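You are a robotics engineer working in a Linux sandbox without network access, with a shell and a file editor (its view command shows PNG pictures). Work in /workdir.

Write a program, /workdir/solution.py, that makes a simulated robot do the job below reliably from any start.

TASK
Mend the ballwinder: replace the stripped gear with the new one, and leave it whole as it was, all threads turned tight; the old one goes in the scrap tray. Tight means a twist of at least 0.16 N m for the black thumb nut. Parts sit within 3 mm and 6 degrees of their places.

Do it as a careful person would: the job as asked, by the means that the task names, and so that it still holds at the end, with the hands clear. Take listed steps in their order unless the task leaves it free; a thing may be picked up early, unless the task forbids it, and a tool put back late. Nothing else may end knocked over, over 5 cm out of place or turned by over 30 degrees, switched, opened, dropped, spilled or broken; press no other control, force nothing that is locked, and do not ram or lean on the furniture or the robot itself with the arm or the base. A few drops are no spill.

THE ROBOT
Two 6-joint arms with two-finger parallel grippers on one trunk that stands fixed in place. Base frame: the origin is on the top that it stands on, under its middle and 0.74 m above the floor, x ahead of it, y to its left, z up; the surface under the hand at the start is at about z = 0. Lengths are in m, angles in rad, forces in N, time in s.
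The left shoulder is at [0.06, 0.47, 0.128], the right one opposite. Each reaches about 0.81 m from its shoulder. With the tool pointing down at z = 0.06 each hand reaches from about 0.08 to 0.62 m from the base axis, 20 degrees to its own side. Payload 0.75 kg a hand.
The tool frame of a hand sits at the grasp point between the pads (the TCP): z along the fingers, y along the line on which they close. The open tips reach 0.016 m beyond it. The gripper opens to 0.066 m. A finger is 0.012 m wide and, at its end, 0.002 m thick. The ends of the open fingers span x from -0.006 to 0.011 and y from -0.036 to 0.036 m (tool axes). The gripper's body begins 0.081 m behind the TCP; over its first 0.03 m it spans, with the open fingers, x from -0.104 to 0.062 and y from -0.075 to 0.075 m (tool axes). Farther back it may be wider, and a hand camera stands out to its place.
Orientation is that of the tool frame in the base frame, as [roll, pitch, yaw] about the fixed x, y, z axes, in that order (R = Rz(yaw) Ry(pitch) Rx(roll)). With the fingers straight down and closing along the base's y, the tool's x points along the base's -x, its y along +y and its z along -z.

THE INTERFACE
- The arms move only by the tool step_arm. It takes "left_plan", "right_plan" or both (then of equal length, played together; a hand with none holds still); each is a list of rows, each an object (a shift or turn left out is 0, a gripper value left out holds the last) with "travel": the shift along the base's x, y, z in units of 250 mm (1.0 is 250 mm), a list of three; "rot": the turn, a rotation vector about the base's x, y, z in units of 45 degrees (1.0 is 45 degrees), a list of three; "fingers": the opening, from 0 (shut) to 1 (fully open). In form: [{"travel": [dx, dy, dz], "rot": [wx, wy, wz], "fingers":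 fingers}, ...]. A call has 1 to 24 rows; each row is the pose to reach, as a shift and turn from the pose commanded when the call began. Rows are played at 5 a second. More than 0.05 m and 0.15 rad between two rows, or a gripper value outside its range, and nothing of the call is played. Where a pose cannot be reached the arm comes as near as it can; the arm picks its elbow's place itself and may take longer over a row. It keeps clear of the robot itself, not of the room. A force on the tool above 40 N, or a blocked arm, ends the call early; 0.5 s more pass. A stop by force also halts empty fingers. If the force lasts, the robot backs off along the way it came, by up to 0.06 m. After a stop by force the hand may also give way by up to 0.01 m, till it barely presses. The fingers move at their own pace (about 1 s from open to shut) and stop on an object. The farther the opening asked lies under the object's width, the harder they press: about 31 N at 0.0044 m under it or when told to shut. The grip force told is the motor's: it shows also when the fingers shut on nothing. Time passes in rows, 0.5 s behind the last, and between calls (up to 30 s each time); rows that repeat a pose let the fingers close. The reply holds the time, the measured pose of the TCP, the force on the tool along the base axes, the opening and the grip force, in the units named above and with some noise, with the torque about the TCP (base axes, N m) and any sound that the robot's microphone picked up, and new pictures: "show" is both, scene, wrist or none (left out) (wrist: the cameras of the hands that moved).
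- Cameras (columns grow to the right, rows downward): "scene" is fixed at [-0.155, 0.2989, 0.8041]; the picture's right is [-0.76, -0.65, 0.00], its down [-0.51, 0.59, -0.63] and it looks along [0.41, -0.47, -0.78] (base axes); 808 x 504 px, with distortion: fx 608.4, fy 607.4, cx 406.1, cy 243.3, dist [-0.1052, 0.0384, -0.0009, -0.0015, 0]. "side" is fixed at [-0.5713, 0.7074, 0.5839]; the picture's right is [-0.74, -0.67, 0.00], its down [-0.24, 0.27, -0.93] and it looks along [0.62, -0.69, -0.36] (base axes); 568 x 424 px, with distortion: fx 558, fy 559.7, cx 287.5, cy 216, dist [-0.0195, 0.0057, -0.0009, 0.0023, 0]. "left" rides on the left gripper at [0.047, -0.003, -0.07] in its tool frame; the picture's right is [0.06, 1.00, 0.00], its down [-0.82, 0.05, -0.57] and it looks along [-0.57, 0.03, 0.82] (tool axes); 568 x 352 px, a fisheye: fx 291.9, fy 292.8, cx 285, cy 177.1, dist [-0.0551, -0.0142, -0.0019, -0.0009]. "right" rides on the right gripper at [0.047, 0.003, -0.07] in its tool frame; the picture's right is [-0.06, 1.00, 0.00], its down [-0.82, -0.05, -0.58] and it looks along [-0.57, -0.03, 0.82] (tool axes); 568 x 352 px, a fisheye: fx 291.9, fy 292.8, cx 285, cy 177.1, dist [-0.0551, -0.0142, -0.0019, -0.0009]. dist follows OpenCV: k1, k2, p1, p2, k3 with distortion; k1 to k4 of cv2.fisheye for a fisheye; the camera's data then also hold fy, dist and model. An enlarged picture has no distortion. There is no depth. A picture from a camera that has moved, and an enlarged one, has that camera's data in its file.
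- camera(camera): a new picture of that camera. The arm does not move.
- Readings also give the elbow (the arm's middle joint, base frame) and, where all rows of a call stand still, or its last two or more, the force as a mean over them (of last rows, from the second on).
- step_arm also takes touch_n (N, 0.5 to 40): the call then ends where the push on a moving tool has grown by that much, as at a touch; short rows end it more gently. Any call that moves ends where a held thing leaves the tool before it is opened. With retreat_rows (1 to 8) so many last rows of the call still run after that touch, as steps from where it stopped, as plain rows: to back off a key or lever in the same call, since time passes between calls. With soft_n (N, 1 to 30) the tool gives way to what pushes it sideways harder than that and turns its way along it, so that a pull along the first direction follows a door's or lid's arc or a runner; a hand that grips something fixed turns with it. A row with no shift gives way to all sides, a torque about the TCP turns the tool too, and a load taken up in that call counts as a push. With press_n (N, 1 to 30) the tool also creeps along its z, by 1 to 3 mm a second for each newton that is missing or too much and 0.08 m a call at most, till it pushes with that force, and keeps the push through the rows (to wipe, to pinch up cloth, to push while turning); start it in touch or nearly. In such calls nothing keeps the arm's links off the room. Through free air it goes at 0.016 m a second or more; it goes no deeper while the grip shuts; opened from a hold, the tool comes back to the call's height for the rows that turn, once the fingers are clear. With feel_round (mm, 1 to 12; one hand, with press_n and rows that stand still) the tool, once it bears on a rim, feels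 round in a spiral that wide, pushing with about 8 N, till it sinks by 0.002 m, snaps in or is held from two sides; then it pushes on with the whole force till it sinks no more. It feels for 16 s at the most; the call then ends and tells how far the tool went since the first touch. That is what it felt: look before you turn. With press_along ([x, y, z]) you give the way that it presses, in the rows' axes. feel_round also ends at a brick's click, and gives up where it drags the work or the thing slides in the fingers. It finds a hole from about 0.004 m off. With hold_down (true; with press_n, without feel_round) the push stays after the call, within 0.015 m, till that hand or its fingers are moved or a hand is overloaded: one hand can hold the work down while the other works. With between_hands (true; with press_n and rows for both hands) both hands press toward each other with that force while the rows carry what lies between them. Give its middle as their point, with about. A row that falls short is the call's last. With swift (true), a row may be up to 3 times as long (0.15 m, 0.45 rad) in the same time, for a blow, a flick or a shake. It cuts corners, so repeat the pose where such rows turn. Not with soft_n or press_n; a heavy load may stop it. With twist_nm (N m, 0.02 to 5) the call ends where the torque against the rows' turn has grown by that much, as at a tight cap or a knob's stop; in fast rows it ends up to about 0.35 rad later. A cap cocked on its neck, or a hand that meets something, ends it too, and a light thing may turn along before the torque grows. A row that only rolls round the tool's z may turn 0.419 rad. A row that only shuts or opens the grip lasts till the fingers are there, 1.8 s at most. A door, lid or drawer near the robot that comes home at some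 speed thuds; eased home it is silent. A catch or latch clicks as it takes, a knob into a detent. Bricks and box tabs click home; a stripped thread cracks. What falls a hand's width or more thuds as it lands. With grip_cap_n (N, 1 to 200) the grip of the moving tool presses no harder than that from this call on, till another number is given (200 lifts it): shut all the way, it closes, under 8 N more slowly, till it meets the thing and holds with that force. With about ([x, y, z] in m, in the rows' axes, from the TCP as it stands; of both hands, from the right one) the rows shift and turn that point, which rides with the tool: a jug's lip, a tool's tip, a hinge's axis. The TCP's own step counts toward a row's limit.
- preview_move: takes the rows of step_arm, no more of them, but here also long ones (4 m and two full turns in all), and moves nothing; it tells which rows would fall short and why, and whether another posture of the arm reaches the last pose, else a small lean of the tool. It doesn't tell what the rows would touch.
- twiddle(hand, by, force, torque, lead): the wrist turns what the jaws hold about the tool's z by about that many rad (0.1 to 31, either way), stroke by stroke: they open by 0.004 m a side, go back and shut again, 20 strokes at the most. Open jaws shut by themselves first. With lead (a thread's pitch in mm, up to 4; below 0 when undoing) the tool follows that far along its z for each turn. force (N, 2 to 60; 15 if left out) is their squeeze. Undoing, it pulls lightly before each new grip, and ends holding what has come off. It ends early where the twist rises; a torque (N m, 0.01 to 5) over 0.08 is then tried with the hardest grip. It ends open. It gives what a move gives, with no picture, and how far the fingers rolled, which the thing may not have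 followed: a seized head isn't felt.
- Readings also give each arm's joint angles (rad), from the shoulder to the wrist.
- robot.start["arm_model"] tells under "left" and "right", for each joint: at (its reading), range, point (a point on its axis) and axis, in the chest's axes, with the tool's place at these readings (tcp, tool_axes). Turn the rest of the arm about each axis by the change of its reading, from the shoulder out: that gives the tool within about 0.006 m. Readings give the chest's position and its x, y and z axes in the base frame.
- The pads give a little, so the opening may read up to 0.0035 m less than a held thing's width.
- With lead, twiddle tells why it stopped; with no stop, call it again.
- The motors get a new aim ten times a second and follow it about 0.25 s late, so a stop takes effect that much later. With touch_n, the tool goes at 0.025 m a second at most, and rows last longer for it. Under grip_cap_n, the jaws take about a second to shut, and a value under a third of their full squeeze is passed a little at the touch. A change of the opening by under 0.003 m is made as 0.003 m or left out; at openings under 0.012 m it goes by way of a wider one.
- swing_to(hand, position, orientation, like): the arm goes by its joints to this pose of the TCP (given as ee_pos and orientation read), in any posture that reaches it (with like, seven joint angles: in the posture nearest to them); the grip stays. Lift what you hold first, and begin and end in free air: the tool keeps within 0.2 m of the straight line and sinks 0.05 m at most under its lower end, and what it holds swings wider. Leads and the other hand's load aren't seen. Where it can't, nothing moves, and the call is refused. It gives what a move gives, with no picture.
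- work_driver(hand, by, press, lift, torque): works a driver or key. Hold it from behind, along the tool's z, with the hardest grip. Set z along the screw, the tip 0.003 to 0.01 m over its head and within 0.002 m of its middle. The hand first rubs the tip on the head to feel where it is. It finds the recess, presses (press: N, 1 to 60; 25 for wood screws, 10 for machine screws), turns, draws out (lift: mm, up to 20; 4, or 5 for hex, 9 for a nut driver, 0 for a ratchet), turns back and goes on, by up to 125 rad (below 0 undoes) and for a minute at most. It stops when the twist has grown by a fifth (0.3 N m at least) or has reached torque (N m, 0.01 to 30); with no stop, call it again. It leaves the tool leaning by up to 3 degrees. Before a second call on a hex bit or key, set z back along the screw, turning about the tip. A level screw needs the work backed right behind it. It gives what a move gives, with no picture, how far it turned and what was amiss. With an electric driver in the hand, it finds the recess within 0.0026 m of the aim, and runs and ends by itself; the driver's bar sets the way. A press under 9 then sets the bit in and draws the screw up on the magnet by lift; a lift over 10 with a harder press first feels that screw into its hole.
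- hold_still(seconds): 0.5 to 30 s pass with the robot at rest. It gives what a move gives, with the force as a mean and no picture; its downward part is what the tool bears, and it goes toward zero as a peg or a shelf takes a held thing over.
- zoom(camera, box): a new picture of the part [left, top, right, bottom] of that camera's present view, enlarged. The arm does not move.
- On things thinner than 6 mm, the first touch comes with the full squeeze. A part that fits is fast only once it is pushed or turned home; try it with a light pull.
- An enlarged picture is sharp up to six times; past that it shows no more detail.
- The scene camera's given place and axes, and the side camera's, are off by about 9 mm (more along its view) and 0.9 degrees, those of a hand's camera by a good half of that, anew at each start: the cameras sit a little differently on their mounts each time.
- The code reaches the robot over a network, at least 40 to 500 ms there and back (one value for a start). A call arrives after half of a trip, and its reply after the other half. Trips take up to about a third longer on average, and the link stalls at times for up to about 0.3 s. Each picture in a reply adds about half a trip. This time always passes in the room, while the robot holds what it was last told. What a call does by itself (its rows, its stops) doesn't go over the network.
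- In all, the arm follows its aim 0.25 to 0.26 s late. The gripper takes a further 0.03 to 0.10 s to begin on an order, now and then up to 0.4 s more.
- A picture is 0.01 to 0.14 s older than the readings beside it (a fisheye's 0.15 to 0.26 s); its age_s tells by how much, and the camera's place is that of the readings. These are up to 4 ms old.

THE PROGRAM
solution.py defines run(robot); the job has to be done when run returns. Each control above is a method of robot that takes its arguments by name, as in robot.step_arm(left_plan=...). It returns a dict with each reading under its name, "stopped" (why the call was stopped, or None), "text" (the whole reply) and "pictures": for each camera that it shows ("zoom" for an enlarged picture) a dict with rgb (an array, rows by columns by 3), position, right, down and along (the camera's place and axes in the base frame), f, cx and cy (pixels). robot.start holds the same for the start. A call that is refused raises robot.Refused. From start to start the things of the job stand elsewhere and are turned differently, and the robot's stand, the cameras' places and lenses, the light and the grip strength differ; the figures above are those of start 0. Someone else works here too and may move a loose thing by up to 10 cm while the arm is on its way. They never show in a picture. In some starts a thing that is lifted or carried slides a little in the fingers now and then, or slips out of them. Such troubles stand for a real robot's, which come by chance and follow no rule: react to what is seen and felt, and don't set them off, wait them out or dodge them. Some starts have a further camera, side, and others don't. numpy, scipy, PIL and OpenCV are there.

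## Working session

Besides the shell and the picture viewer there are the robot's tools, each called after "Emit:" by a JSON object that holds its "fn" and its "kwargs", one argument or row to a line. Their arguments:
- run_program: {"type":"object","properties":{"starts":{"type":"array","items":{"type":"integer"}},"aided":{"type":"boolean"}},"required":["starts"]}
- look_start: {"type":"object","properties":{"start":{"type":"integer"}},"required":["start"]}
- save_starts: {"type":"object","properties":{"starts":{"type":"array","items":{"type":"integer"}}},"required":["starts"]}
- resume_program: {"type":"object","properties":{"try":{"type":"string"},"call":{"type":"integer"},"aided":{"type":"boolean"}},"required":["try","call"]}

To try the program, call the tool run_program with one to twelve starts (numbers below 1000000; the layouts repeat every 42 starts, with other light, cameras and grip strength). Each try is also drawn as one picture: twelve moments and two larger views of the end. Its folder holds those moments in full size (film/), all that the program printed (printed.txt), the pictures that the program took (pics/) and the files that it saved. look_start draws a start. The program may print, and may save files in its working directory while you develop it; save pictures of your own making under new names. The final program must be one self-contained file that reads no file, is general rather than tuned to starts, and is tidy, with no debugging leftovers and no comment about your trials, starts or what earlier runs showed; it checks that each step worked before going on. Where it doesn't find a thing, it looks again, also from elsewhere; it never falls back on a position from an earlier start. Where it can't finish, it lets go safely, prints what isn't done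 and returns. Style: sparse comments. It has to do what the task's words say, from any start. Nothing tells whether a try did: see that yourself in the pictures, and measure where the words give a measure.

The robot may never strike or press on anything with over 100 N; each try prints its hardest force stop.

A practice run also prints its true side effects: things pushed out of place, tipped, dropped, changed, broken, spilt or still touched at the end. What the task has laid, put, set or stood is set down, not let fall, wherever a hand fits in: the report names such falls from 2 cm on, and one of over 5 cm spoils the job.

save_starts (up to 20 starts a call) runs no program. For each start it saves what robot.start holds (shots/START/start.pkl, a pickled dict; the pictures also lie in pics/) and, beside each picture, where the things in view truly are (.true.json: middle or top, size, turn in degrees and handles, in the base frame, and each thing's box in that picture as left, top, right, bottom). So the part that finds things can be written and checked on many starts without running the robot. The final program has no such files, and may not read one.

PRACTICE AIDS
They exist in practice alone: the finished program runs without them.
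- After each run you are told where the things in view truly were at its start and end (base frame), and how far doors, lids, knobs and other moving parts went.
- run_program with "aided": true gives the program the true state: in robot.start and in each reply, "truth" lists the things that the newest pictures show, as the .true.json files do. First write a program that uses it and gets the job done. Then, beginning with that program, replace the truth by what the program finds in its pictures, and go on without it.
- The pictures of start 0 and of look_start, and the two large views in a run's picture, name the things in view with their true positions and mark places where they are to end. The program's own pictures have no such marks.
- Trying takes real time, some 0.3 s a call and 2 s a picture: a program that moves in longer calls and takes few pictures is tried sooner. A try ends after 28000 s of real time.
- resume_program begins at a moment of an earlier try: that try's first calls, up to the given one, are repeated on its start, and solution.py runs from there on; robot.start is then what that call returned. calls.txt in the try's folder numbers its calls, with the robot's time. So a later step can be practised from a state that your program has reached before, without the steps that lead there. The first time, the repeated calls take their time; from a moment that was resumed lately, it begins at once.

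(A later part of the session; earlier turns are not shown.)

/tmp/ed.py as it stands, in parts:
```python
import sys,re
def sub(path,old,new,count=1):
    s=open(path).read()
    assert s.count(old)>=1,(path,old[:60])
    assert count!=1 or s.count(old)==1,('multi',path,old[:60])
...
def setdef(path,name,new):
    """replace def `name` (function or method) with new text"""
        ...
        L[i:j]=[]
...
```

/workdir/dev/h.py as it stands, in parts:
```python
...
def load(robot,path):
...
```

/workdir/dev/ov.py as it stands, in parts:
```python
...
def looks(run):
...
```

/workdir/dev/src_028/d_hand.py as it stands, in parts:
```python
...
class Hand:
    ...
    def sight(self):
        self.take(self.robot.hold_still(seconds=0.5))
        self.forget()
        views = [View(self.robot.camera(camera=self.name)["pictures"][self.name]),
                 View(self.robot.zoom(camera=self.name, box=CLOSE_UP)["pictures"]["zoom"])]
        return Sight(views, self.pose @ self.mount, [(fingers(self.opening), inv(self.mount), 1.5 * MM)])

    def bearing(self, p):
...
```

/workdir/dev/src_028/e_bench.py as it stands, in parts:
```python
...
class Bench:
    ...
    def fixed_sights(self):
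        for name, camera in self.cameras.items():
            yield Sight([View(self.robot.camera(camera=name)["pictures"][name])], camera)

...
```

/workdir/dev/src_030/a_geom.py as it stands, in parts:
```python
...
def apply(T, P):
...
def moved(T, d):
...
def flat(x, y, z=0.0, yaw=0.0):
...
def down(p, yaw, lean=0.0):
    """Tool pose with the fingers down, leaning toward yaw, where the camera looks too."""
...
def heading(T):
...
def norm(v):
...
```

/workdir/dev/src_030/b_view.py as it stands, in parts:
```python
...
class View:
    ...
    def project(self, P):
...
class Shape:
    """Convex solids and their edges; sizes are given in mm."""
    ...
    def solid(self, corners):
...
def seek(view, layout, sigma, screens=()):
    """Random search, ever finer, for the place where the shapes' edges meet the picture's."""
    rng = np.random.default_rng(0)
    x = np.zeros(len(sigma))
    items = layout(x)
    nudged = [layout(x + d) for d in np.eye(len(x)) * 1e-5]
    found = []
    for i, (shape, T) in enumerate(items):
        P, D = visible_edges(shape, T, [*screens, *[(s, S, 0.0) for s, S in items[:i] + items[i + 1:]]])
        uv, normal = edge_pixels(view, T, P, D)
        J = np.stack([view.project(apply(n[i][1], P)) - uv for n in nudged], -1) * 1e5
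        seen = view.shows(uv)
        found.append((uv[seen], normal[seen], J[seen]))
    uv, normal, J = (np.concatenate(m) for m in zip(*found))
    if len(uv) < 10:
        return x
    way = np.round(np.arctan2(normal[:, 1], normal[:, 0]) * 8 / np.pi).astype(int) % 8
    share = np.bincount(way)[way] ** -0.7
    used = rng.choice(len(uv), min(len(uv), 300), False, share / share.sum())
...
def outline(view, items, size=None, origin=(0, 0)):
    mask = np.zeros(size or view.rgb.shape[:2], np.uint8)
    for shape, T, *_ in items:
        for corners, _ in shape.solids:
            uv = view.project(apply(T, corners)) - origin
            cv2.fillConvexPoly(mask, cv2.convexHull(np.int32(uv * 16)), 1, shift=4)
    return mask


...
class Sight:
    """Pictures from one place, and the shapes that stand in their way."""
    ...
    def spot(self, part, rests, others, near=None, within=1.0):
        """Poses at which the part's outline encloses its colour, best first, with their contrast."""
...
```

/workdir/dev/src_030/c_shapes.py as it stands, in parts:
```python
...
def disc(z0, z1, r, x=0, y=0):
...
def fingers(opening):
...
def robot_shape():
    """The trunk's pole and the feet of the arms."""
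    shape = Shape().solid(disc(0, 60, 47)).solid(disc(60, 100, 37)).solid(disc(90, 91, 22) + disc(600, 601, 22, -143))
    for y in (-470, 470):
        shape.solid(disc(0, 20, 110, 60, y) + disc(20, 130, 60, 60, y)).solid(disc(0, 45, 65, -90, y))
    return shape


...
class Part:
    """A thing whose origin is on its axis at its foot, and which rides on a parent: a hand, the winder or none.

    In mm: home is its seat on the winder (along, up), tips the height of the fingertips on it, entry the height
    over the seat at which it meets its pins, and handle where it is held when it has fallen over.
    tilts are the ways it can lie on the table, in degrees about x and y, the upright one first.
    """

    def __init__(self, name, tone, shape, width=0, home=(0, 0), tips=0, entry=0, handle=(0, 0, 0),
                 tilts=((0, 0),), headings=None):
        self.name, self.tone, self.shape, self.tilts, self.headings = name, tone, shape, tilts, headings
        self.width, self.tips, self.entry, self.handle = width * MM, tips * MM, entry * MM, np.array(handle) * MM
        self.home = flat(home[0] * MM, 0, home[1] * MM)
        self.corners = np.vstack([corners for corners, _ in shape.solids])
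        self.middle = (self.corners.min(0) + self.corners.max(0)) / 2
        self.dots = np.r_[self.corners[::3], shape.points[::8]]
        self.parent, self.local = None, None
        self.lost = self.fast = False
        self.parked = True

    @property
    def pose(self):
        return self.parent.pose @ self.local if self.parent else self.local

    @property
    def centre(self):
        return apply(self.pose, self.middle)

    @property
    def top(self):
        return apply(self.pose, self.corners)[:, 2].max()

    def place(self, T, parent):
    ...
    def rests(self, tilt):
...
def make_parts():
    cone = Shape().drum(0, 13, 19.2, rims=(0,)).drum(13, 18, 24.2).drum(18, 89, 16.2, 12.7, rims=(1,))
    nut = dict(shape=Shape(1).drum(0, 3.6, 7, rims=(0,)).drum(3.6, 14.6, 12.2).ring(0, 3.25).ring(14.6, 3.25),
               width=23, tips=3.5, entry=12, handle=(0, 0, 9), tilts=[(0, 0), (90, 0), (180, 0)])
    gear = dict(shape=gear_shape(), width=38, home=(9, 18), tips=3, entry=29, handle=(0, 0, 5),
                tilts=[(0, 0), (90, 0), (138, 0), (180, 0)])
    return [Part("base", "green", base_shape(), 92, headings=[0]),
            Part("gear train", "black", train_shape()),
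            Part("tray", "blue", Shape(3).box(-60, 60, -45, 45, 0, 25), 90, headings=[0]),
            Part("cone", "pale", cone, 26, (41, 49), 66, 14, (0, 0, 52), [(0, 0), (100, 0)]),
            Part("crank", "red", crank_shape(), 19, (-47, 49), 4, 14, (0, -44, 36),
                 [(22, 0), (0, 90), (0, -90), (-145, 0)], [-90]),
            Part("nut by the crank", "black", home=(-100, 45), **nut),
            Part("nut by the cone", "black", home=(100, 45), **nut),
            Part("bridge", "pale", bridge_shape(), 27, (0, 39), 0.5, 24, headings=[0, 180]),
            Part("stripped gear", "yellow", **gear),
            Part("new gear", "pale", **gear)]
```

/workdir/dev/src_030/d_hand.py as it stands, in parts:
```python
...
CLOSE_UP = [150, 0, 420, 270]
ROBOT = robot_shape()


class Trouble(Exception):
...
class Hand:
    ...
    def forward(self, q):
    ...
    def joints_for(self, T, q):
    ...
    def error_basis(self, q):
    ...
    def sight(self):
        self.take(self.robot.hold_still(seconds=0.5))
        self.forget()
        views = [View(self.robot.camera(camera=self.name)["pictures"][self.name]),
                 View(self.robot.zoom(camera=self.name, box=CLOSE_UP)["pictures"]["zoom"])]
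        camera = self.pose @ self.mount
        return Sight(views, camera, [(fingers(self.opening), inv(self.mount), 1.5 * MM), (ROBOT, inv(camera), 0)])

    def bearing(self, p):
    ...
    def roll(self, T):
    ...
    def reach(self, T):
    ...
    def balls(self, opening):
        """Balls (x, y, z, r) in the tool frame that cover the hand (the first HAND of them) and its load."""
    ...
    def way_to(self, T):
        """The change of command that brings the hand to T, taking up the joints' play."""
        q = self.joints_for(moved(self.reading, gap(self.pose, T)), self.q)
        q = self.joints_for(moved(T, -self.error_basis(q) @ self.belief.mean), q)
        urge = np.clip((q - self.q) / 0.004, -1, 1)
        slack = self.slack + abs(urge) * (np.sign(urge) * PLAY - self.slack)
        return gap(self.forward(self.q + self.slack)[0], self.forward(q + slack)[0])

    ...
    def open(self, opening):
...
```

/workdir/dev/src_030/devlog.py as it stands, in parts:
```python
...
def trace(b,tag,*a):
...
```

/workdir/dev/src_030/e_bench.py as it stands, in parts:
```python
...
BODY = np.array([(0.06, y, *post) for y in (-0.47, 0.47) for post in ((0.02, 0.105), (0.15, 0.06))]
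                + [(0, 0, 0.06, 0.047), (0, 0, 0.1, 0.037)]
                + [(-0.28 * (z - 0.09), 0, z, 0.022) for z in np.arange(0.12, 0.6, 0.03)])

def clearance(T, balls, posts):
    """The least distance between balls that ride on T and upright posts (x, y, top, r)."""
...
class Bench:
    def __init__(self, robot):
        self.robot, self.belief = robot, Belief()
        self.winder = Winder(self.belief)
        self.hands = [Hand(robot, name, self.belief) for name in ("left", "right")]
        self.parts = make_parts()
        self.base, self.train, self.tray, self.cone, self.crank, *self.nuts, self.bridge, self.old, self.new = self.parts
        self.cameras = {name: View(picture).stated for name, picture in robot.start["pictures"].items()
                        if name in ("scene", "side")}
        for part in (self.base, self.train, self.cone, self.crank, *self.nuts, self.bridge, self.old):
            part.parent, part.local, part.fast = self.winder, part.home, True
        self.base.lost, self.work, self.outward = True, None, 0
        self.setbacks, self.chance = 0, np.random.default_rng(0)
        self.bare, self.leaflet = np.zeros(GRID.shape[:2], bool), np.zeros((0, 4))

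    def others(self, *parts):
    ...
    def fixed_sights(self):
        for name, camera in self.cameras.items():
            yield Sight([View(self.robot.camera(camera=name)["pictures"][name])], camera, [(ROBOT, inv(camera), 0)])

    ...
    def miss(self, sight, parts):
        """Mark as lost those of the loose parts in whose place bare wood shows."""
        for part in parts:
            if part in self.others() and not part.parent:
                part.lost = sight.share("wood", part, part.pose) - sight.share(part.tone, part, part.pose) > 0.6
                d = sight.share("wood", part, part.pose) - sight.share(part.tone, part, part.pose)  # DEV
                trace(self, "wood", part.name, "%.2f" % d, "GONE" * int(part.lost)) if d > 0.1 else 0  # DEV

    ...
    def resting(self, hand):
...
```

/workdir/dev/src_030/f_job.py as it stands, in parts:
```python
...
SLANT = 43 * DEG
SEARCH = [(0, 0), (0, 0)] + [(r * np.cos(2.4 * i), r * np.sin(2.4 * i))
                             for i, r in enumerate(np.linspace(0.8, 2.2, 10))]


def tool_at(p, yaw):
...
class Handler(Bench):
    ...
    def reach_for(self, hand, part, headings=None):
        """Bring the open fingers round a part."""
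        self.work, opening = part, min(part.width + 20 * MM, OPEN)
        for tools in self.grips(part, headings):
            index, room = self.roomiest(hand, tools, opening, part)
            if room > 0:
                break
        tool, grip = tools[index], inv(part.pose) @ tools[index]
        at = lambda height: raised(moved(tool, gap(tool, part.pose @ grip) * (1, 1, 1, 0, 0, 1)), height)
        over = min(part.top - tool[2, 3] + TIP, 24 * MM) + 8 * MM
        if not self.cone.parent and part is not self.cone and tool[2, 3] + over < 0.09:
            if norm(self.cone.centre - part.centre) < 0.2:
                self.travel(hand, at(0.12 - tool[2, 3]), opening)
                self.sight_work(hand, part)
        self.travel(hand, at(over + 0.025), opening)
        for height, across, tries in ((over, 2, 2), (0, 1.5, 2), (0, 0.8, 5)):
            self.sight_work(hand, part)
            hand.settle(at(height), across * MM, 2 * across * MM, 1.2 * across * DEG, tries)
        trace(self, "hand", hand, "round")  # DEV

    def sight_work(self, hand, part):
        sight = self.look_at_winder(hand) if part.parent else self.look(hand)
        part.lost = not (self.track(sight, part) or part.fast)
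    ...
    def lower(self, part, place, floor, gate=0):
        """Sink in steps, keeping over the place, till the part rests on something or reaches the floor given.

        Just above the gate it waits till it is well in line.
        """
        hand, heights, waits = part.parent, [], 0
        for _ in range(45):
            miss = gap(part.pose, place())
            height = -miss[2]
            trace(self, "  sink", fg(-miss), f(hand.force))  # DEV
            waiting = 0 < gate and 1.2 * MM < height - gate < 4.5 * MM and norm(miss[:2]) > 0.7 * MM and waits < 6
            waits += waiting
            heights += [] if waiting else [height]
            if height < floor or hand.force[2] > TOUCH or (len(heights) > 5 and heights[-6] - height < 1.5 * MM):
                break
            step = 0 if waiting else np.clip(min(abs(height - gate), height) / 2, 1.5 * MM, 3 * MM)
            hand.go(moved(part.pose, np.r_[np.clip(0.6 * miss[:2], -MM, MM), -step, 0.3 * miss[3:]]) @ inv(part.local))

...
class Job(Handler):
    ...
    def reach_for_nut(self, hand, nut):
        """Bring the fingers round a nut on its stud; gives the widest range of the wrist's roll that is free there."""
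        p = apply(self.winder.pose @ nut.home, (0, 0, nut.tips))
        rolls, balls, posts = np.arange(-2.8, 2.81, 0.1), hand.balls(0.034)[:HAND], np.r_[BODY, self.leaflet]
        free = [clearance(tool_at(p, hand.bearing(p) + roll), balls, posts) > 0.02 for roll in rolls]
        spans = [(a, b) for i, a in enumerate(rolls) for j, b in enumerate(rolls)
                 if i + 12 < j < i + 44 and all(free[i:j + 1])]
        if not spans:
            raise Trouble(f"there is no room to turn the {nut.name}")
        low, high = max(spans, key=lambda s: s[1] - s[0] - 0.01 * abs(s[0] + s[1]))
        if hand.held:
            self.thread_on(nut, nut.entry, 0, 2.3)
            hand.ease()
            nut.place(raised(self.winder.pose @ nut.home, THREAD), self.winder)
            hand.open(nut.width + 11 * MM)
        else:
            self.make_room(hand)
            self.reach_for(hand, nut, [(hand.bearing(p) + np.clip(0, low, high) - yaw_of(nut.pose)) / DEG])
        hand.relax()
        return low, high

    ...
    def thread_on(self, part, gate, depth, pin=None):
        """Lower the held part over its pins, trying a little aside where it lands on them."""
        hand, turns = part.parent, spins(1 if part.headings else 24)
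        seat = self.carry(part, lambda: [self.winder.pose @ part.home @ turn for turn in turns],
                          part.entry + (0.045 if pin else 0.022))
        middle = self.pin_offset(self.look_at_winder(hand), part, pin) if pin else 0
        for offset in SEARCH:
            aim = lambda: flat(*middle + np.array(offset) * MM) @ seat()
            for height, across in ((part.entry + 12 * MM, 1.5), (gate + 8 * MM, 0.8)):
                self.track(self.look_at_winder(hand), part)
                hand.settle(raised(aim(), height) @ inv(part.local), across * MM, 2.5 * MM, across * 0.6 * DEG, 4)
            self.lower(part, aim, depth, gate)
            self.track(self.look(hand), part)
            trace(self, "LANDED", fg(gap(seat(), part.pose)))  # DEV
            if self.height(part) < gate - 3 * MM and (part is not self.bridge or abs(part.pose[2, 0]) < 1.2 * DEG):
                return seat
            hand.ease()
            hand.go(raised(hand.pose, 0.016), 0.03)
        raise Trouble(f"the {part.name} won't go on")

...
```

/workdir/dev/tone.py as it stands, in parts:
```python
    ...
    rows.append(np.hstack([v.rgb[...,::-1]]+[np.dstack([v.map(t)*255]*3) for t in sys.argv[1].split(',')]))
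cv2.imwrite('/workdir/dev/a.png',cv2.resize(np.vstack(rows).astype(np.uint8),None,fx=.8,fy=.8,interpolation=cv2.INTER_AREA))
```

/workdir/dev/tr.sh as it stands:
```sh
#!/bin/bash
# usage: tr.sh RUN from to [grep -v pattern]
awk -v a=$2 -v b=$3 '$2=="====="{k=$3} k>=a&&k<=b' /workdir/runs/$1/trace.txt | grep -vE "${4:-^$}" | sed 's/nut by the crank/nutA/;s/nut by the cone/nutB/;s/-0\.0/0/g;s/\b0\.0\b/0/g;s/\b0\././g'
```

```bash
cd /workdir && grep -h "wood" runs/029_*/trace.txt runs/030_*/trace.txt | awk '{ $1=""; print }' | sort | uniq -c | sort -k3 | awk '$NF=="GONE" || $NF>0.35' | head -50; grep -n -B4 -A3 "at its end" runs/030_start12/trace.txt | cut -c1-260
```

```text
      1  wood cone 0.36
      1  wood cone 0.37
      2  wood cone 0.39
      1  wood cone 0.41
      1  wood cone 0.42
      1  wood cone 0.43
      2  wood cone 0.44
      2  wood cone 0.48
      1  wood cone 0.53
      1  wood cone 0.54
      1  wood cone 0.60
      1  wood cone 0.61
      1  wood cone 0.65
      1  wood cone 0.68
      1  wood cone 0.72 GONE
      1  wood cone 0.73
      1  wood cone 0.75 GONE
      1  wood cone 0.76 GONE
      2  wood cone 0.78 GONE
      1  wood cone 0.79
      2  wood cone 0.83 GONE
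      1  wood cone 0.84 GONE
      1  wood cone 0.93 GONE
      1  wood crank 0.37
      1  wood crank 0.40
      1  wood crank 0.44
      1  wood crank 0.49
      7  wood crank 0.50
      2  wood crank 0.51
      2  wood crank 0.52
      3  wood crank 0.53
      2  wood crank 0.54
      1  wood crank 0.55
      1  wood crank 0.62
      4  wood new gear 0.36
      6  wood new gear 0.37
      1  wood nut by the cone 0.39
      4  wood nut by the cone 0.40
      4  wood nut by the cone 0.41
      1  wood nut by the cone 0.50
      1  wood nut by the cone 0.52
      2  wood nut by the cone 0.53
      4  wood nut by the cone 0.54
292-515 locate bridge [-0.5 -1.4 -0.5 0.4 0.0 0.1] 0.87 0.86 True true-est [0.7 1.9 -0.3] tilt 0
293-516 ===== 6 scrap the stripped gear t=744 real=1094
294-517 route left [140.0 291.4 250.0] roll -0.2 lack 0 z [36.0 250.0]
295-519 route right [143.3 32.9 120.0] roll 0.1 lack 0 z [280.0 280.0]
296:520 !! step_arm right hand out of reach, approached as far as the arm can: row 13 (row 13: joint 5 at its end (1 is at the shoulder); short by 0.012 m and 0.017 rad)
297-520 SETBACK the right arm was stopped on its way
298-520 route right [140.0 -291.4 250.0] roll 0.2 lack 0 z [270.2 250.0]
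299-523 route right [143.3 32.9 120.0] roll 0.1 lack 0 z [280.0 280.0]
300:524 !! step_arm right hand out of reach, approached as far as the arm can: row 13 (row 13: joint 5 at its end (1 is at the shoulder); short by 0.011 m and 0.017 rad)
301-524 SETBACK the right arm was stopped on its way
302-524 route right [140.0 -291.4 250.0] roll 0.2 lack 0 z [271.3 250.0]
303-527 route right [143.3 32.9 120.0] roll 0.1 lack 6 z [249.2 120.0]
```

```bash
cd /workdir && dev/tr.sh 030_start15 8 8 'route|wood' | sed -n 14,100p | cut -c1-150
```

```text
709 locate bridge [0 .2 .2 0 0 0] .86 .97 True true-est [1.3 .3 -.7] tilt 1
716 look l [0 .1 -.1 0 0 0] [0 -.1 0] .95
716 locate bridge [0 -.1 -.1 0 0 0] .86 .97 True true-est [1.9 -.2 -0] tilt 0
718   sink [.6 -.4 24.1 -.1 0 0] [-.2 1.1 .4]
719   sink [.3 -.5 20.5 -.2 0 -.1] [0 -.5 2.3]
720   sink [.2 -.2 18.9 -.2 0 -.1] [.5 -1.2 2.9]
721   sink [.3 -.1 18.1 -.2 0 -.1] [1.4 0 4.6]
722   sink [.3 -.1 18.0 -.2 0 -.1] [0 1.4 11.2]
725 look l [0 -.1 -.3 -.1 0 0] [0 0 0] .98
725 locate bridge [0 .1 .1 .2 0 0] .87 .97 True true-est [2 .7 .3] tilt 0
725 LANDED [.3 0 17.7 -.1 0 -.1]
732 look l [.1 0 .2 0 0 0] [-.1 0 0] .97
732 locate bridge [0 .1 .1 0 0 0] .84 .97 True true-est [1.9 -0 -.5] tilt 1
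736 look l [-.1 0 .1 0 0 0] [.1 0 0] .97
736 locate bridge [0 -.2 -.1 0 0 0] .84 .97 True true-est [1.6 -.2 -.6] tilt 1
739   sink [-.3 -.3 26.2 -.1 -.1 .1] [1.5 -.8 .9]
740   sink [-.3 -.2 22.3 0 0 .1] [.4 -.6 1.8]
741   sink [-.6 -.2 19.3 0 0 .1] [-.1 -.6 1.2]
742   sink [-.4 .3 17.4 0 0 .1] [-.9 .5 3.7]
743   sink [-.4 .3 17.4 0 0 .1] [-1.0 1.4 9.5]
746 look l [.1 0 -.1 0 0 0] [-.1 -.1 0] .98
746 locate bridge [0 .1 0 -.2 0 0] .87 .97 True true-est [1.5 .2 -.2] tilt 0
746 LANDED [-.2 .5 17.2 -.2 0 .1]
752 look l [-.1 0 .1 0 0 0] [.1 0 0] .98
752 locate bridge [0 0 0 0 .1 0] .85 .97 True true-est [1.7 0 -.4] tilt 1
756 look l [.1 -.1 .2 0 0 0] [-.1 .1 0] .95
756 locate bridge [0 0 0 0 0 0] .84 .97 True true-est [1.8 .5 -.5] tilt 1
759   sink [-.1 .1 26.2 0 .2 .1] [-.8 2.0 .3]
760   sink [0 -.5 23.0 -.1 .2 .1] [.6 -1.4 2.7]
761   sink [.1 -.9 20.8 -.1 .2 .2] [1.4 -.3 2.0]
762   sink [0 -.6 20.5 -.1 .2 .2] [1.7 -3.1 1.1]
763   sink [.2 -.1 19.1 -.1 .2 .2] [.7 -3.5 1.1]
764   sink [.2 0 18.2 -.1 .1 .1] [-.2 3.6 2.8]
765   sink [.2 0 18.2 -.1 .1 .1] [-.1 .1 6.4]
766   sink [.2 0 18.2 -.1 .1 .1] [-.6 .8 10.2]
769 look l [0 0 -.3 0 0 0] [0 0 0] .98
769 locate bridge [0 0 .1 -.1 0 0] .86 .97 True true-est [2.1 -0 .1] tilt 0
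769 LANDED [1.0 .1 17.9 -.2 .1 .1]
777 look l [0 .1 .3 0 0 0] [0 -.1 0] .98
777 locate bridge [0 0 0 0 0 0] .84 .97 True true-est [1.5 .7 -.1] tilt 1
781 look l [-.1 0 .1 0 0 0] [.1 0 0] .97
781 locate bridge [0 0 .1 0 0 0] .86 .97 True true-est [1.8 .5 -.1] tilt 1
783   sink [0 .1 25.7 -.3 -.1 -.1] [.1 -.8 2.3]
784   sink [-.1 .1 21.4 -.1 -.1 -.1] [-.3 -.6 1.0]
785   sink [-.9 .7 17.8 .1 .1 .2] [-.5 -.1 2.0]
786   sink [-1.1 .7 16.7 0 .1 .2] [0 -1.3 2.5]
787   sink [-.9 .6 15.0 .1 .1 .2] [-.5 -.4 3.0]
788   sink [-.7 .3 12.4 .1 .1 .1] [.6 2.0 3.6]
791 look l [.1 -.1 -.1 0 0 0] [-.1 0 0] .94
791 locate bridge [0 0 .1 3.0 0 .1] .85 .98 True true-est [1.7 .3 -.2] tilt 3
791 LANDED [-1.3 .9 12.2 3.1 .1 .2]
796 look l [0 0 -.1 0 0 0] [0 0 0] .98
796 locate bridge [0 0 0 1.6 0 0] .87 .98 True true-est [1.5 .3 .6] tilt 6
800 look l [.1 .1 .3 0 0 0] [-.1 -.2 0] .97
800 locate bridge [0 0 0 0 0 0] .87 .97 True true-est [2.3 .3 -.1] tilt 0
804   sink [0 -.1 26.4 .1 0 -.1] [-2.3 6.3 -1.3]
805   sink [.1 -2.3 24.3 -.1 0 0] [-.5 1.8 .1]
806   sink [.2 -2.8 24.2 -.3 0 .2] [.1 -.9 9.8]
809 look l [.1 0 -.2 0 0 0] [-.1 -.1 0] .97
809 locate bridge [0 0 0 .1 0 0] .88 .96 True true-est [2.1 .6 -.1] tilt 1
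809 LANDED [.4 -3.9 24.1 -.2 -.1 .1]
815 look l [-.2 0 0 0 0 0] [.2 0 0] .97
815 locate bridge [0 0 -.1 .1 0 0] .87 .97 True true-est [1.6 .4 -.4] tilt 1
820 look l [.1 0 .1 0 0 0] [-.2 0 0] .97
820 locate bridge [0 0 .1 0 0 0] .85 .97 True true-est [2.2 .2 .1] tilt 0
824   sink [-.7 1.1 24.4 .3 -.2 0] [-.9 1.8 -2.1]
825   sink [0 -.4 22.7 -.2 .1 -.2] [-.2 -.5 2.4]
826   sink [.1 -.5 19.8 -.2 0 -.1] [-.1 -.5 .8]
827   sink [0 .1 18.3 -.2 .1 -.2] [.4 -1.0 1.5]
828   sink [.1 -.5 17.1 -.2 .1 -.1] [0 .5 9.4]
831 look l [-.1 0 0 0 0 0] [.1 0 0] .98
831 locate bridge [0 0 0 0 0 0] .86 .97 True true-est [1.6 .3 -.2] tilt 0
831 LANDED [.7 .6 17.2 -.1 0 -.1]
837 look l [0 0 .1 0 0 0] [0 -.1 0] .98
837 locate bridge [0 -.2 -.1 0 0 0] .88 .97 True true-est [1.6 .9 -0] tilt 1
841 look l [.1 0 -.1 0 0 0] [-.1 0 0] .97
841 locate bridge [0 .2 0 -.1 0 0] .87 .97 True true-est [1.9 0 -.2] tilt 1
843   sink [-.5 -.1 25.5 .1 .2 .1] [-.4 1.0 .8]
844   sink [.1 0 21.2 .4 .1 .1] [0 -1.4 .8]
845   sink [.3 -.1 19.4 .2 .1 .1] [.6 -1.5 1.2]
846   sink [.1 -.4 18.1 0 -.1 .2] [.5 -.9 3.2]
847   sink [.1 -.4 18.0 0 -.1 .2] [.4 -1.8 8.9]
850 look l [-.1 -.1 -.1 -.1 0 0] [.1 .1 0] .98
850 locate bridge [0 0 0 -.1 0 0] .89 .97 True true-est [2.2 .5 .1] tilt 0
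850 LANDED [-1.5 -.8 17.9 -.1 0 .2]
857 look l [-.1 0 .1 0 0 0] [.1 -.1 0] .97
857 locate bridge [0 -.1 0 -.1 0 0] .87 .97 True true-est [1.4 .8 -.1] tilt 1
```

```bash
cd /workdir && cat > dev/land.py <<'E'
import sys,pickle,re,glob,numpy as np
rows={}
for r in sorted(sum((glob.glob('runs/%s_*'%a) for a in sys.argv[1:]),[])):
    L={}
    try: o=open(r+'/looks.pkl','rb')
    except: continue
    while True:
        try: d=pickle.load(o)
        except EOFError: break
        if 'camera' in d: L[d['n']]=d
    T=open(r+'/trace.txt').read().split('\n')
    for i,l in enumerate(T):
        if 'LANDED' in l:
            n=int(l.split()[0]);v=np.array(re.search(r'\[(.*?)\]',l).group(1).split(),float)
            m=re.search(r'locate ([a-z ]+) \[',T[i-1])
            if not m or n not in L: continue
            a=L[n]['camera'][:2,2];a=a/np.linalg.norm(a)
            rows.setdefault(m.group(1)[:6],[]).append('%s%s(%.1f,%.1f|%.0f)'%(r[14:],L[n]['hand'][0],v[:2]@a,a[0]*v[1]-a[1]*v[0],v[2]))
for k,v in rows.items(): print(k,*v)
E
python3 dev/land.py 028 029 030
```

```text
new ge 1r(-1.2,0.2|23) 12r(-0.1,-0.1|21) 25l(-0.4,0.1|23) 3r(-0.7,0.4|22) 22r(-0.9,0.2|22) 0r(-1.0,0.3|23) 12r(-1.0,0.1|25) 15r(1.0,0.2|21) 17r(-0.1,0.3|23) 2r(-0.8,0.3|23) 22r(-0.9,-0.1|21) 35r(-1.1,-0.2|23) 8l(-0.8,0.0|19)
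bridge 1l(-0.5,0.2|17) 1l(-0.5,0.7|17) 1l(1.0,0.0|18) 1l(-1.1,-0.3|12) 12l(-0.1,0.6|11) 25l(0.4,0.4|12) 3l(-0.2,-0.7|12) 22r(-0.3,0.0|18) 22r(-0.4,0.7|17) 22r(0.1,-1.5|18) 22r(1.7,0.8|18) 22r(-1.0,0.6|11) 0l(1.0,-0.9|18) 0l(1.1,0.5|18) 0l(-0.6,0.4|17) 0l(-0.8,-0.1|13) 12l(-0.2,0.0|10) 15l(0.0,0.3|18) 15l(-0.5,-0.2|17) 15l(-0.0,1.0|18) 15l(-1.0,-1.2|12) 15l(3.9,0.2|24) 15l(-0.6,0.7|17) 15l(0.7,-1.5|18) 15l(1.4,1.6|18) 15l(-0.9,0.2|11) 17l(-0.5,0.2|8) 2l(-1.3,-0.2|13) 35r(-0.0,0.3|12) 8r(-0.5,-0.3|9)
nut by 1l(-0.7,0.3|7) 1r(1.5,0.4|13) 1r(-0.8,-0.3|7) 12l(-0.5,0.3|7) 12r(-0.3,0.7|10) 12r(-0.6,0.3|7) 25l(0.6,0.5|13) 25l(-1.1,-0.0|7) 25r(-0.7,-0.2|7) 3l(-1.0,0.1|7) 3r(-0.8,0.1|7) 0l(-0.5,0.7|6) 0r(-0.6,-0.3|7) 12l(-0.4,0.1|7) 12r(0.2,0.2|12) 12r(-0.6,-0.0|7) 15l(-0.5,-0.0|7) 15r(0.0,-0.1|9) 15r(-0.7,-0.2|7) 17l(-0.8,-0.2|6) 17r(-0.7,0.1|7) 2l(-0.6,0.0|7) 2r(-0.6,-0.1|7) 35r(-0.9,-0.1|6) 35l(-0.7,0.1|7) 8r(-0.9,-0.1|7) 8l(-0.6,-0.6|8)
crank 1l(-0.2,0.6|0) 12l(0.2,0.4|-1) 25l(-0.2,0.9|-0) 3l(0.5,0.6|-0) 0l(-0.3,0.8|-0) 12l(-1.0,0.7|12) 12l(-0.7,1.2|12) 12l(0.1,0.9|-1) 15l(-0.2,0.9|-0) 17l(0.0,0.6|-1) 2l(-0.2,0.8|0) 35r(-0.0,0.6|-0) 8r(-0.0,0.5|-1)
cone 1r(-0.7,-0.3|16) 1r(1.0,0.0|3) 25r(0.5,-0.6|1) 3r(0.4,0.3|1) 0r(0.5,-0.5|2) 12r(0.8,0.4|2) 15r(1.1,0.2|3) 17r(1.0,-0.5|2) 2r(1.0,-0.3|1) 35l(0.3,1.5|16) 35l(-0.3,0.7|16) 35l(-0.2,0.8|16) 35l(-0.7,-0.5|16) 35l(1.4,0.6|3) 8l(-0.1,-0.5|1)
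```

```bash
cd /workdir && grep -h " pin " runs/028_*/trace.txt runs/030_*/trace.txt; grep -n -B3 -A6 "would meet" runs/030_start15/trace.txt | cut -c1-240 | head -40
```

```text
758 pin [0.3 0.1 0.0] 0.75
900 pin [-0.3 0.1 0.0] 0.76
1091 pin [0.4 0.3 -0.0] 0.80
1162 pin [-0.0 0.0 0.0] 0.00
681 pin [-1.1 0.1 -0.0] 0.32
826 pin [-0.0 -0.8 -0.0] 0.56
1016 pin [0.1 -0.3 0.0] 0.94
682 pin [-0.1 0.1 -0.0] 0.91
846 pin [-0.3 0.0 0.0] 0.69
1000 pin [0.2 -0.2 0.0] 0.81
1063 pin [-0.0 0.0 0.0] 0.00
688 pin [-0.1 0.1 -0.0] 0.90
834 pin [-0.1 -0.4 0.0] 0.87
995 pin [0.2 -0.3 0.0] 0.82
1057 pin [0.0 0.0 0.0] 0.00
835 pin [-0.2 0.6 0.0] 0.69
993 pin [-0.1 0.2 0.0] 0.69
1161 pin [0.4 0.2 -0.0] 0.77
772 pin [-0.0 -0.6 -0.0] 0.58
932 pin [-0.3 0.2 0.0] 0.83
1101 pin [0.0 -0.3 0.0] 0.93
956 pin [-0.1 -0.6 -0.0] 0.61
1118 pin [-0.2 0.2 0.0] 0.68
1309 pin [0.4 0.0 -0.0] 0.81
748 pin [-0.2 -0.7 -0.0] 0.31
920 pin [-0.4 0.0 0.0] 0.77
1092 pin [0.2 0.2 -0.0] 0.59
701 pin [-0.0 0.0 -0.0] 0.65
866 pin [0.1 -0.6 -0.0] 0.77
1026 pin [0.1 -0.2 0.0] 0.87
949 pin [-0.1 0.0 -0.0] 0.66
1114 pin [0.3 -0.6 -0.0] 0.83
1361 pin [0.1 0.3 -0.0] 0.83
712 pin [-0.1 0.3 -0.0] 0.60
865 pin [0.2 -0.5 -0.0] 0.74
1060 pin [0.3 -0.3 -0.0] 0.85
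329-568 locate new gear [0.7 -0.4 -0.2 0.1 0.4 0.0] 0.93 0.92 True true-est [0.7 0.8 0.3] tilt 0
330-573 look r no winder
331-573 locate new gear [0.3 -0.2 -0.1 0.1 0.3 0.1] 0.93 0.92 True true-est [0.5 0.5 0.4] tilt 0
332:574 !! step_arm right hand out of reach, approached as far as the arm can: row 3 (row 3: the arm would meet the robot's body; short by 0.003 m and 0.0 rad)
333:575 !! step_arm right hand out of reach, approached as far as the arm can: row 1 (row 1: the arm would meet the robot's body; short by 0.008 m and 0.0 rad)
334-578 look r no winder
335-578 locate new gear [0.1 -0.0 0.1 0.1 0.2 -0.1] 0.93 0.92 True true-est [0.4 0.4 0.3] tilt 0
336:579 !! step_arm right hand out of reach, approached as far as the arm can: row 1 (row 1: the arm would meet the robot's body; short by 0.007 m and 0.0 rad)
337:580 !! step_arm right hand out of reach, approached as far as the arm can: row 1 (row 1: the arm would meet the robot's body; short by 0.008 m and 0.0 rad)
338:581 !! step_arm right hand out of reach, approached as far as the arm can: row 1 (row 1: the arm would meet the robot's body; short by 0.008 m and 0.0 rad)
339:582 !! step_arm right hand out of reach, approached as far as the arm can: row 1 (row 1: the arm would meet the robot's body; short by 0.008 m and 0.0 rad)
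340:583 !! step_arm right hand out of reach, approached as far as the arm can: row 1 (row 1: the arm would meet the robot's body; short by 0.008 m and 0.0 rad)
341-583 hand round r tip [141.5 -124.0 17.9] ax [-0.2 0.9] roll -2.4 F [-0.8 1.3 3.4] Tz -0.02 op 57.9
342-584 hand shut r tip [142.2 -124.0 15.5] ax [-0.2 0.4] roll -2.4 F [0.1 0.9 1.7] Tz -0.01 op 16.6
343-584 SETBACK the fingers missed the new gear
344-586 route right [140.0 -291.3 250.0] roll 0.2 lack 0 z [129.0 250.0]
345-589 route right [22.0 -157.9 125.0] roll 0.0 lack 0 z [254.4 125.0]
346-594 look r [-0.0 -0.1 0.2 0.1 0.1 0.0] [0.0 0.2 -0.0] 0.78
```

```bash
cd /workdir && cat > /tmp/p1.py <<'E'
import sys; sys.path.insert(0,'/workdir/dev')
from ed import *
sub(B,'''            uv = view.project(apply(T, corners)) - origin
            cv2.fillConvexPoly(mask, cv2.convexHull(np.int32(uv * 16)), 1, shift=4)
''','''            P = apply(T, corners)
            if (P[:, 2] > 0.35 * np.linalg.norm(P, axis=1)).any():
                uv = view.project(P[P[:, 2] > 0]) - origin
                cv2.fillConvexPoly(mask, cv2.convexHull(np.int32(uv * 16)), 1, shift=4)
''')
sub(C,'''    shape = Shape().solid(disc(0, 60, 47)).solid(disc(60, 100, 37)).solid(disc(90, 91, 22) + disc(600, 601, 22, -143))
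''','''    shape = Shape().solid(disc(0, 60, 47)).solid(disc(60, 100, 37))
    for z in range(0, 500, 50):
        shape.solid(disc(z + 90, z + 91, 22, -0.28 * z) + disc(z + 140, z + 141, 22, -0.28 * (z + 50)))
''')
sub(D,'ROBOT = robot_shape()\n','')
sub(D,'''        camera = self.pose @ self.mount
        return Sight(views, camera, [(fingers(self.opening), inv(self.mount), 1.5 * MM), (ROBOT, inv(camera), 0)])
''','''        return Sight(views, self.pose @ self.mount, [(fingers(self.opening), inv(self.mount), 1.5 * MM)])
''')
sub(E,', camera, [(ROBOT, inv(camera), 0)])',', camera)')
sub(E,'''        self.base.lost, self.work,''','''        self.body = Part("robot", "black", robot_shape())
        self.body.place(np.eye(4), None)
        self.base.lost, self.work,''')
sub(E,'''        found = []
        for tilt in tilts:
            spots = sight.spot(part, part.rests(tilt), self.others(part, self.base, self.tray), near, within)
            for contrast, T in spots[:3]:
''','''        found, known = [], [self.body, *self.others(part, self.base, self.tray)]
        for tilt in tilts:
            for contrast, T in sight.spot(part, part.rests(tilt), known, near, within)[:3]:
''')
sub(E,'''[(0, 0, 0.06, 0.047), (0, 0, 0.1, 0.037)]
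                + [(-0.28 * (z - 0.09), 0, z, 0.022) for z in np.arange(0.12, 0.6, 0.03)])''','''[(0, 0, 0.1, 0.047)] + [(-0.28 * (z - 0.09), 0, z, 0.042) for z in np.arange(0.12, 0.6, 0.03)])''')
sub(E,'part.pose) > 0.6\n','part.pose) > 0.68\n')
setdef(D,'reaches','''
    def joints_at(self, T, q):
        """The joint readings, near q, at which the hand truly is at T."""
        q = self.joints_for(T, q)
        return self.joints_for(moved(T, -self.error(q)), q)

    def reaches(self, poses):
        q = self.q
        for T in poses:
            q = self.joints_at(T, np.r_[q[:5], self.roll(T) * np.sign(self.shoulder[1])])
            within = (q > self.limits[:, 0] + 0.05) & (q < self.limits[:, 1] - 0.05)
            if not within[:5].all() or norm(gap(moved(self.forward(q)[0], self.error(q)), T)[:3]) > 5 * MM:
                return False
        return True
''')
sub(D,'''    @property
    def pose(self):
        return moved(self.reading, self.error_basis(self.q) @ self.belief.mean)
''','''    def error(self, q):
        return self.error_basis(q) @ self.belief.mean

    @property
    def pose(self):
        return moved(self.reading, self.error(self.q))
''')
sub(D,'''        q = self.joints_for(moved(T, -self.error_basis(q) @ self.belief.mean), q)
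        urge''','''        q = self.joints_for(moved(T, -self.error(q)), q)
        urge''')
sub(F,'''        trace(self, "hand", hand, "round")  # DEV
''','''        trace(self, "hand", hand, "round")  # DEV
        if norm(gap(hand.pose, at(0))[:3]) > 6 * MM:
            raise Trouble(f"the fingers can't get round the {part.name}")
''')
sub(F,'''SEARCH = [(0, 0), (0, 0)] + [(r * np.cos(2.4 * i), r * np.sin(2.4 * i))
                             for i, r in enumerate(np.linspace(0.8, 2.2, 10))]
''','''SEARCH = np.array([(0, 0), (0, 0), (-1, 0), (1, 0), (0, 0.9), (0, -0.9), (-1.9, 0), (1.9, 0),
                   (-1, 1.4), (1, -1.4), (-1, -1.4), (1, 1.4)]) * MM
''')
sub(F,'''        for offset in SEARCH:
            aim = lambda: flat(*middle + np.array(offset) * MM) @ seat()
''','''        for offset in (SEARCH + (part.lead, 0)) @ flat(0, 0, 0, -heading(hand.pose))[:2, :2]:
            aim = lambda: flat(*middle + offset) @ seat()
''')
sub(F,'norm(miss[:2]) > 0.7 * MM and waits < 6','norm(miss[:2]) > 0.55 * MM and waits < 6')
sub(C,'''    over the seat at which it meets its pins, and handle where it is held when it has fallen over.
''','''    over the seat at which it meets its pins, lead how far beyond them it then seems from the hand's camera,
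    and handle where it is held when it has fallen over.
''')
sub(C,'entry=0, handle=(0, 0, 0),','entry=0, lead=-0.7, handle=(0, 0, 0),')
sub(C,'''        self.width, self.tips, self.entry, self.handle = width * MM, tips * MM, entry * MM, np.array(handle) * MM
        self.home = flat(home[0] * MM, 0, home[1] * MM)
''','''        self.width, self.tips, self.entry, self.lead = np.array([width, tips, entry, lead]) * MM
        self.home, self.handle = flat(home[0] * MM, 0, home[1] * MM), np.array(handle) * MM
''')
sub(C,'66, 14, (0, 0, 52)','66, 14, 0.7, (0, 0, 52)')
sub(C,'4, 14, (0, -44, 36)','4, 14, 0, (0, -44, 36)')
E
python3 /tmp/p1.py && cat > /tmp/t.py <<'E'
import sys,pickle,json,glob; sys.path.insert(0,'/workdir/src')
from f_job import *
class R: pass
for s in range(42):
    r=R(); r.start=pickle.load(open('shots/%d/start.pkl'%s,'rb')); job=Job(r)
    tr=json.load(open(glob.glob('shots/%d/pics/*scene.true.json'%s)[0]))
    tr=tr if isinstance(tr,list) else tr.get('things')
    out=[]
    for t in tr:
        if t['name']=='black thumb nut':
            p=np.array([*t['centre'][:2],0.0485]); hand=min(job.hands,key=lambda h:h.reach(pose(p)))
            rolls=np.arange(-2.8,2.81,0.1); c=np.array([clearance(tool_at(p,hand.bearing(p)+x),hand.balls(0.034)[:HAND],BODY) for x in rolls])
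            out.append('%s %s %s'%(hand.name[0],f(p[:2]*1e3),''.join('.' if x>0.02 else '#' for x in c)))
    if any('#' in o for o in out): print(s,*[o for o in out if '#' in o])
E
python3 /tmp/t.py
```

```text
0 r [140.0 -50.0] ........................................######...........
1 r [140.0 -50.0] ........................................######...........
2 r [140.0 -50.0] ........................................######...........
3 r [140.0 -50.0] ........................................######...........
4 r [140.0 -50.0] ........................................######...........
5 r [140.0 -50.0] ........................................######...........
6 r [140.0 -50.0] ........................................######...........
7 r [140.0 -50.0] ........................................######...........
8 l [110.0 50.0] ######...#############....#########......................
10 r [140.0 -50.0] ........................................######...........
11 r [140.0 -50.0] ........................................######...........
12 r [140.0 -50.0] ........................................######...........
13 r [140.0 -50.0] ........................................######...........
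14 r [140.0 -50.0] ........................................######...........
15 r [140.0 -50.0] ........................................######...........
16 r [140.0 -50.0] ........................................######...........
17 r [140.0 -50.0] ........................................######...........
18 r [140.0 -50.0] ........................................######...........
19 r [140.0 -50.0] ........................................######...........
20 r [140.0 -50.0] ........................................######...........
21 l [110.0 0.0] ##################################........##........#####
22 r [110.0 0.0] #####........##........##################################
23 r [140.0 -50.0] ........................................######...........
25 r [140.0 -50.0] ........................................######...........
26 r [140.0 -50.0] ........................................######...........
27 r [140.0 -50.0] ........................................######...........
28 r [140.0 -50.0] ........................................######...........
29 r [140.0 -50.0] ........................................######...........
30 r [140.0 -50.0] ........................................######...........
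31 r [140.0 -50.0] ........................................######...........
32 r [140.0 -50.0] ........................................######...........
33 r [140.0 -50.0] ........................................######...........
34 l [110.0 0.0] ##################################........##........#####
35 r [110.0 0.0] #####........##........##################################
36 r [140.0 -50.0] ........................................######...........
37 r [140.0 -50.0] ........................................######...........
38 r [140.0 -50.0] ........................................######...........
39 r [140.0 -50.0] ........................................######...........
40 r [140.0 -50.0] ........................................######...........
41 r [140.0 -50.0] ........................................######...........
```

```bash
cd /workdir && grep -c "would meet" runs/02[89]*/trace.txt runs/030*/trace.txt | grep -v ':0'; cat > solution.py <<'E'
import sys; sys.path.insert(0,'/workdir/dev')
from drive import *
import re
def run(robot):
    job=Job(robot); h=job.hands[1]; job.hands[0].go(job.resting(job.hands[0])); h.go(down((0.25,-0.2,0.2),1.0),opening=0.04); out=[]
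    for z in (0.02,0.065,0.11,0.2):
      for a in (0,-0.8,-1.5):
        for roll in np.arange(-2.8,2.81,0.4):
            u=np.array([np.cos(a),np.sin(a),0]); P=[u*d+(0,0,z) for d in np.arange(0.18,0.06,-0.005)[:24]]
            Ts=[down(p,h.bearing(p)+roll) for p in P]
            rows=[]
            for T in Ts:
                d=gap(h.reading,T); rows.append({"travel":(d[:3]/0.25).tolist(),"rot":(d[3:]/(45*DEG)).tolist()})
            try: t=robot.preview_move(right_plan=rows)['text']
            except Exception as e: t='ERR '+str(e)
            out.append((z,a,roll,Ts,t))
    pickle.dump(out,open('probe.pkl','wb'))
E
```

```text
runs/029_start22/trace.txt:6
runs/029_start35/trace.txt:6
runs/030_start15/trace.txt:7
```

Emit:
{"fn": "run_program", "kwargs": {
  "starts": [22],
  "aided": true
}}

```text
start 22: the program ran to its end; ended at 22 s after 182 calls; force stops 0; side effects: none; picture: runs/031_start22/film.png
truly, at the start (base frame, m): large drive gear middle [0.11, -0.147, 0.035], turned 90.0 degrees; spindle pinion middle [0.11, -0.059, 0.035], turned 90.0 degrees; new gear middle [0.162, 0.06, 0.01], turned 35.0 degrees; bridge plate middle [0.11, -0.1, 0.042], turned 90.0 degrees; black thumb nut middle [0.11, -0.2, 0.052], turned 90.0 degrees; black thumb nut middle [0.11, 0.0, 0.052], turned 90.0 degrees; ballwinder crank middle [0.131, -0.147, 0.073], turned 90.0 degrees; winding cone middle [0.11, -0.059, 0.094], turned 90.0 degrees; stripped gear middle [0.11, -0.091, 0.028], turned 90.0 degrees; scrap tray top [0.209, 0.235, 0.004], turned 73.0 degrees; ballwinder base middle [0.11, -0.1, 0.029], turned 90.0 degrees; scrap tray middle [0.209, 0.235, 0.013], turned 73.0 degrees
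truly, at the end (base frame, m): large drive gear middle [0.11, -0.147, 0.035], turned 90.0 degrees; spindle pinion middle [0.11, -0.059, 0.035], turned 90.0 degrees; new gear middle [0.162, 0.06, 0.01], turned 35.0 degrees; bridge plate middle [0.11, -0.1, 0.042], turned 90.0 degrees; black thumb nut middle [0.11, -0.2, 0.052], turned 90.0 degrees; black thumb nut middle [0.11, 0.0, 0.052], turned 90.0 degrees; ballwinder crank middle [0.131, -0.147, 0.073], turned 90.0 degrees; winding cone middle [0.11, -0.059, 0.094], turned 90.0 degrees; stripped gear middle [0.11, -0.091, 0.028], turned 90.0 degrees; scrap tray top [0.209, 0.235, 0.004], turned 73.0 degrees; ballwinder base middle [0.11, -0.1, 0.029], turned 90.0 degrees; scrap tray middle [0.209, 0.235, 0.013], turned 73.0 degrees
```

```bash
cd /workdir && cat > /tmp/t2.py <<'E'
import sys,pickle,json,glob,re; sys.path.insert(0,'/workdir/src')
from f_job import *
class R: pass
r=R(); r.start=pickle.load(open('shots/22/start.pkl','rb')); job=Job(r); h=job.hands[1]
out=pickle.load(open('runs/031_start22/probe.pkl','rb'))
if len(sys.argv)>1: print(out[7][4][:900]); print(out[0][4][:600])
last=None
for z,a,roll,Ts,t in out:
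    if (z,a)!=last: print('\n',z,a,end=': '); last=(z,a)
    m=re.search(r'rows? (\d+)',t)
    if not m or 'body' not in t: print('  -   ',end=' '); continue
    k=int(m.group(1))-1; B=h.balls(0.04)[:HAND]
    c=[clearance(Ts[k],B[i:i+1],BODY) for i in range(HAND)]
    print('%3.0f/%-2d'%(min(c)*1e3,np.argmin(c)),end=' ')
E
python3 /tmp/t2.py 1; grep -B2 "would meet" runs/029_start22/trace.txt | cut -c1-200 | head
```

```text
right hand would fall short: row 19, 20, 21, 22, 23, 24 (row 19: the arm would meet the robot's body; short by 0.007 m and 0.017 rad; no clear posture reaches the last pose from here)
right hand would fall short: row 19, 20, 21, 22, 23, 24 (row 19: the arm would meet the robot's body; short by 0.008 m and 0.017 rad; no clear posture reaches the last pose from here)

 0.02 0: -21/8   -9/8  -18/17 -21/17 -20/17 -10/17 -14/12 -25/12 -15/12 -12/6  -31/16 -27/16 -23/16 -11/7    -    
 0.02 -0.8: -18/17 -18/17 -23/17  -7/12 -13/12 -18/12 -17/12  -6/6  -24/16 -26/16 -22/16  -8/7  -14/8  -18/8    -    
 0.02 -1.5: -24/17  -6/12 -17/12 -23/12 -22/12 -13/12 -20/16 -27/16 -27/16 -33/16 -15/8  -23/8  -20/8  -15/8    -    
 0.065 0: -19/5  -19/5    -      -      -      -    -22/4  -24/12 -19/6  -17/4  -26/16 -31/16 -25/16   -      -    
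 0.065 -0.8:   -      -    -23/17 -18/4  -18/4  -23/12 -22/12 -19/6    -    -25/16 -25/16 -19/5  -21/7  -24/8    -    
 0.065 -1.5: -29/17 -27/17 -21/6  -26/12 -27/12 -28/12   -    -25/16 -22/16 -43/16 -25/7  -27/8  -25/8  -30/8    -    
 0.11 0:   -      -      -      -      -      -      -      -      -      -      -    -38/16 -26/16   -      -    
 0.11 -0.8:   -      -      -      -      -    -24/12 -26/12   -      -    -29/16 -28/16   -      -    -26/8    -    
 0.11 -1.5: -30/17 -27/17 -16/6  -24/12 -30/12 -23/12   -    -25/16 -27/16 -33/16 -26/16 -26/8  -29/8  -25/8    -    
 0.2 0:   -      -      -      -      -      -      -      -      -      -      -      -      -      -      -    
 0.2 -0.8:   -      -      -      -      -      -      -      -      -      -    -38/16   -      -      -      -    
 0.2 -1.5:   -      -      -      -    -29/12 -32/12   -      -    -31/16 -23/16 -26/16   -    -28/8  -26/8    -    325 wood nut by the cone 0.31
325 route left [99.0 -31.8 88.1] roll 2.7 lack 0 z [252.2 208.1]
326 !! step_arm left hand out of reach, approached as far as the arm can: row 20 (row 20: the arm would meet the other arm; short by 0.02 m and 0.017 rad)
327 !! step_arm left hand out of reach, approached as far as the arm can: row 1 (row 1: the arm would meet the other arm; short by 0.02 m and 0.0 rad)
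--
968 wood stripped gear 0.27
968 route right [92.6 -483.1 125.0] roll -0.0 lack 0 z [248.8 125.0]
969 !! step_arm right hand out of reach, approached as far as the arm can: row 10 (row 10: the arm would meet the robot's body; short by 0.005 m and 0.035 rad)
--
974 wood stripped gear 0.26
```

```bash
cd /workdir && cat > /tmp/p2.py <<'E'
import sys; sys.path.insert(0,'/workdir/dev')
from ed import *
sub(F,'''        rolls, balls, posts = np.arange(-2.8, 2.81, 0.1), hand.balls(0.034)[:HAND], np.r_[BODY, self.leaflet]
        free = [clearance(tool_at(p, hand.bearing(p) + roll), balls, posts) > 0.02 for roll in rolls]
''','''        rolls, balls = np.arange(-2.8, 2.81, 0.1), hand.balls(0.034)[:HAND]
        posts = np.r_[BODY, self.leaflet + (0, 0, 0, 0.02)]
        free = [clearance(tool_at(p, hand.bearing(p) + roll), balls, posts) > 0 for roll in rolls]
''')
E
python3 /tmp/p2.py; sed -i 's/x>0.02/x>0.0/' /tmp/t.py; python3 /tmp/t.py; grep "wound" runs/030_start35/trace.txt | grep -o "[lr] tip.*roll [-0-9.]*" | awk '{print $1,$NF}' | uniq -c | head -20
```

```text
8 l [110.0 50.0] ...........########......................................
21 l [110.0 0.0] .......##########........................................
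22 r [110.0 0.0] ........................................##########.......
34 l [110.0 0.0] .......##########........................................
35 r [110.0 0.0] ........................................##########.......
     20 l 0.4
     26 r -2.1
     10 r 2.2
      1 r 1.2
     18 l 2.6
      1 l 1.6
```

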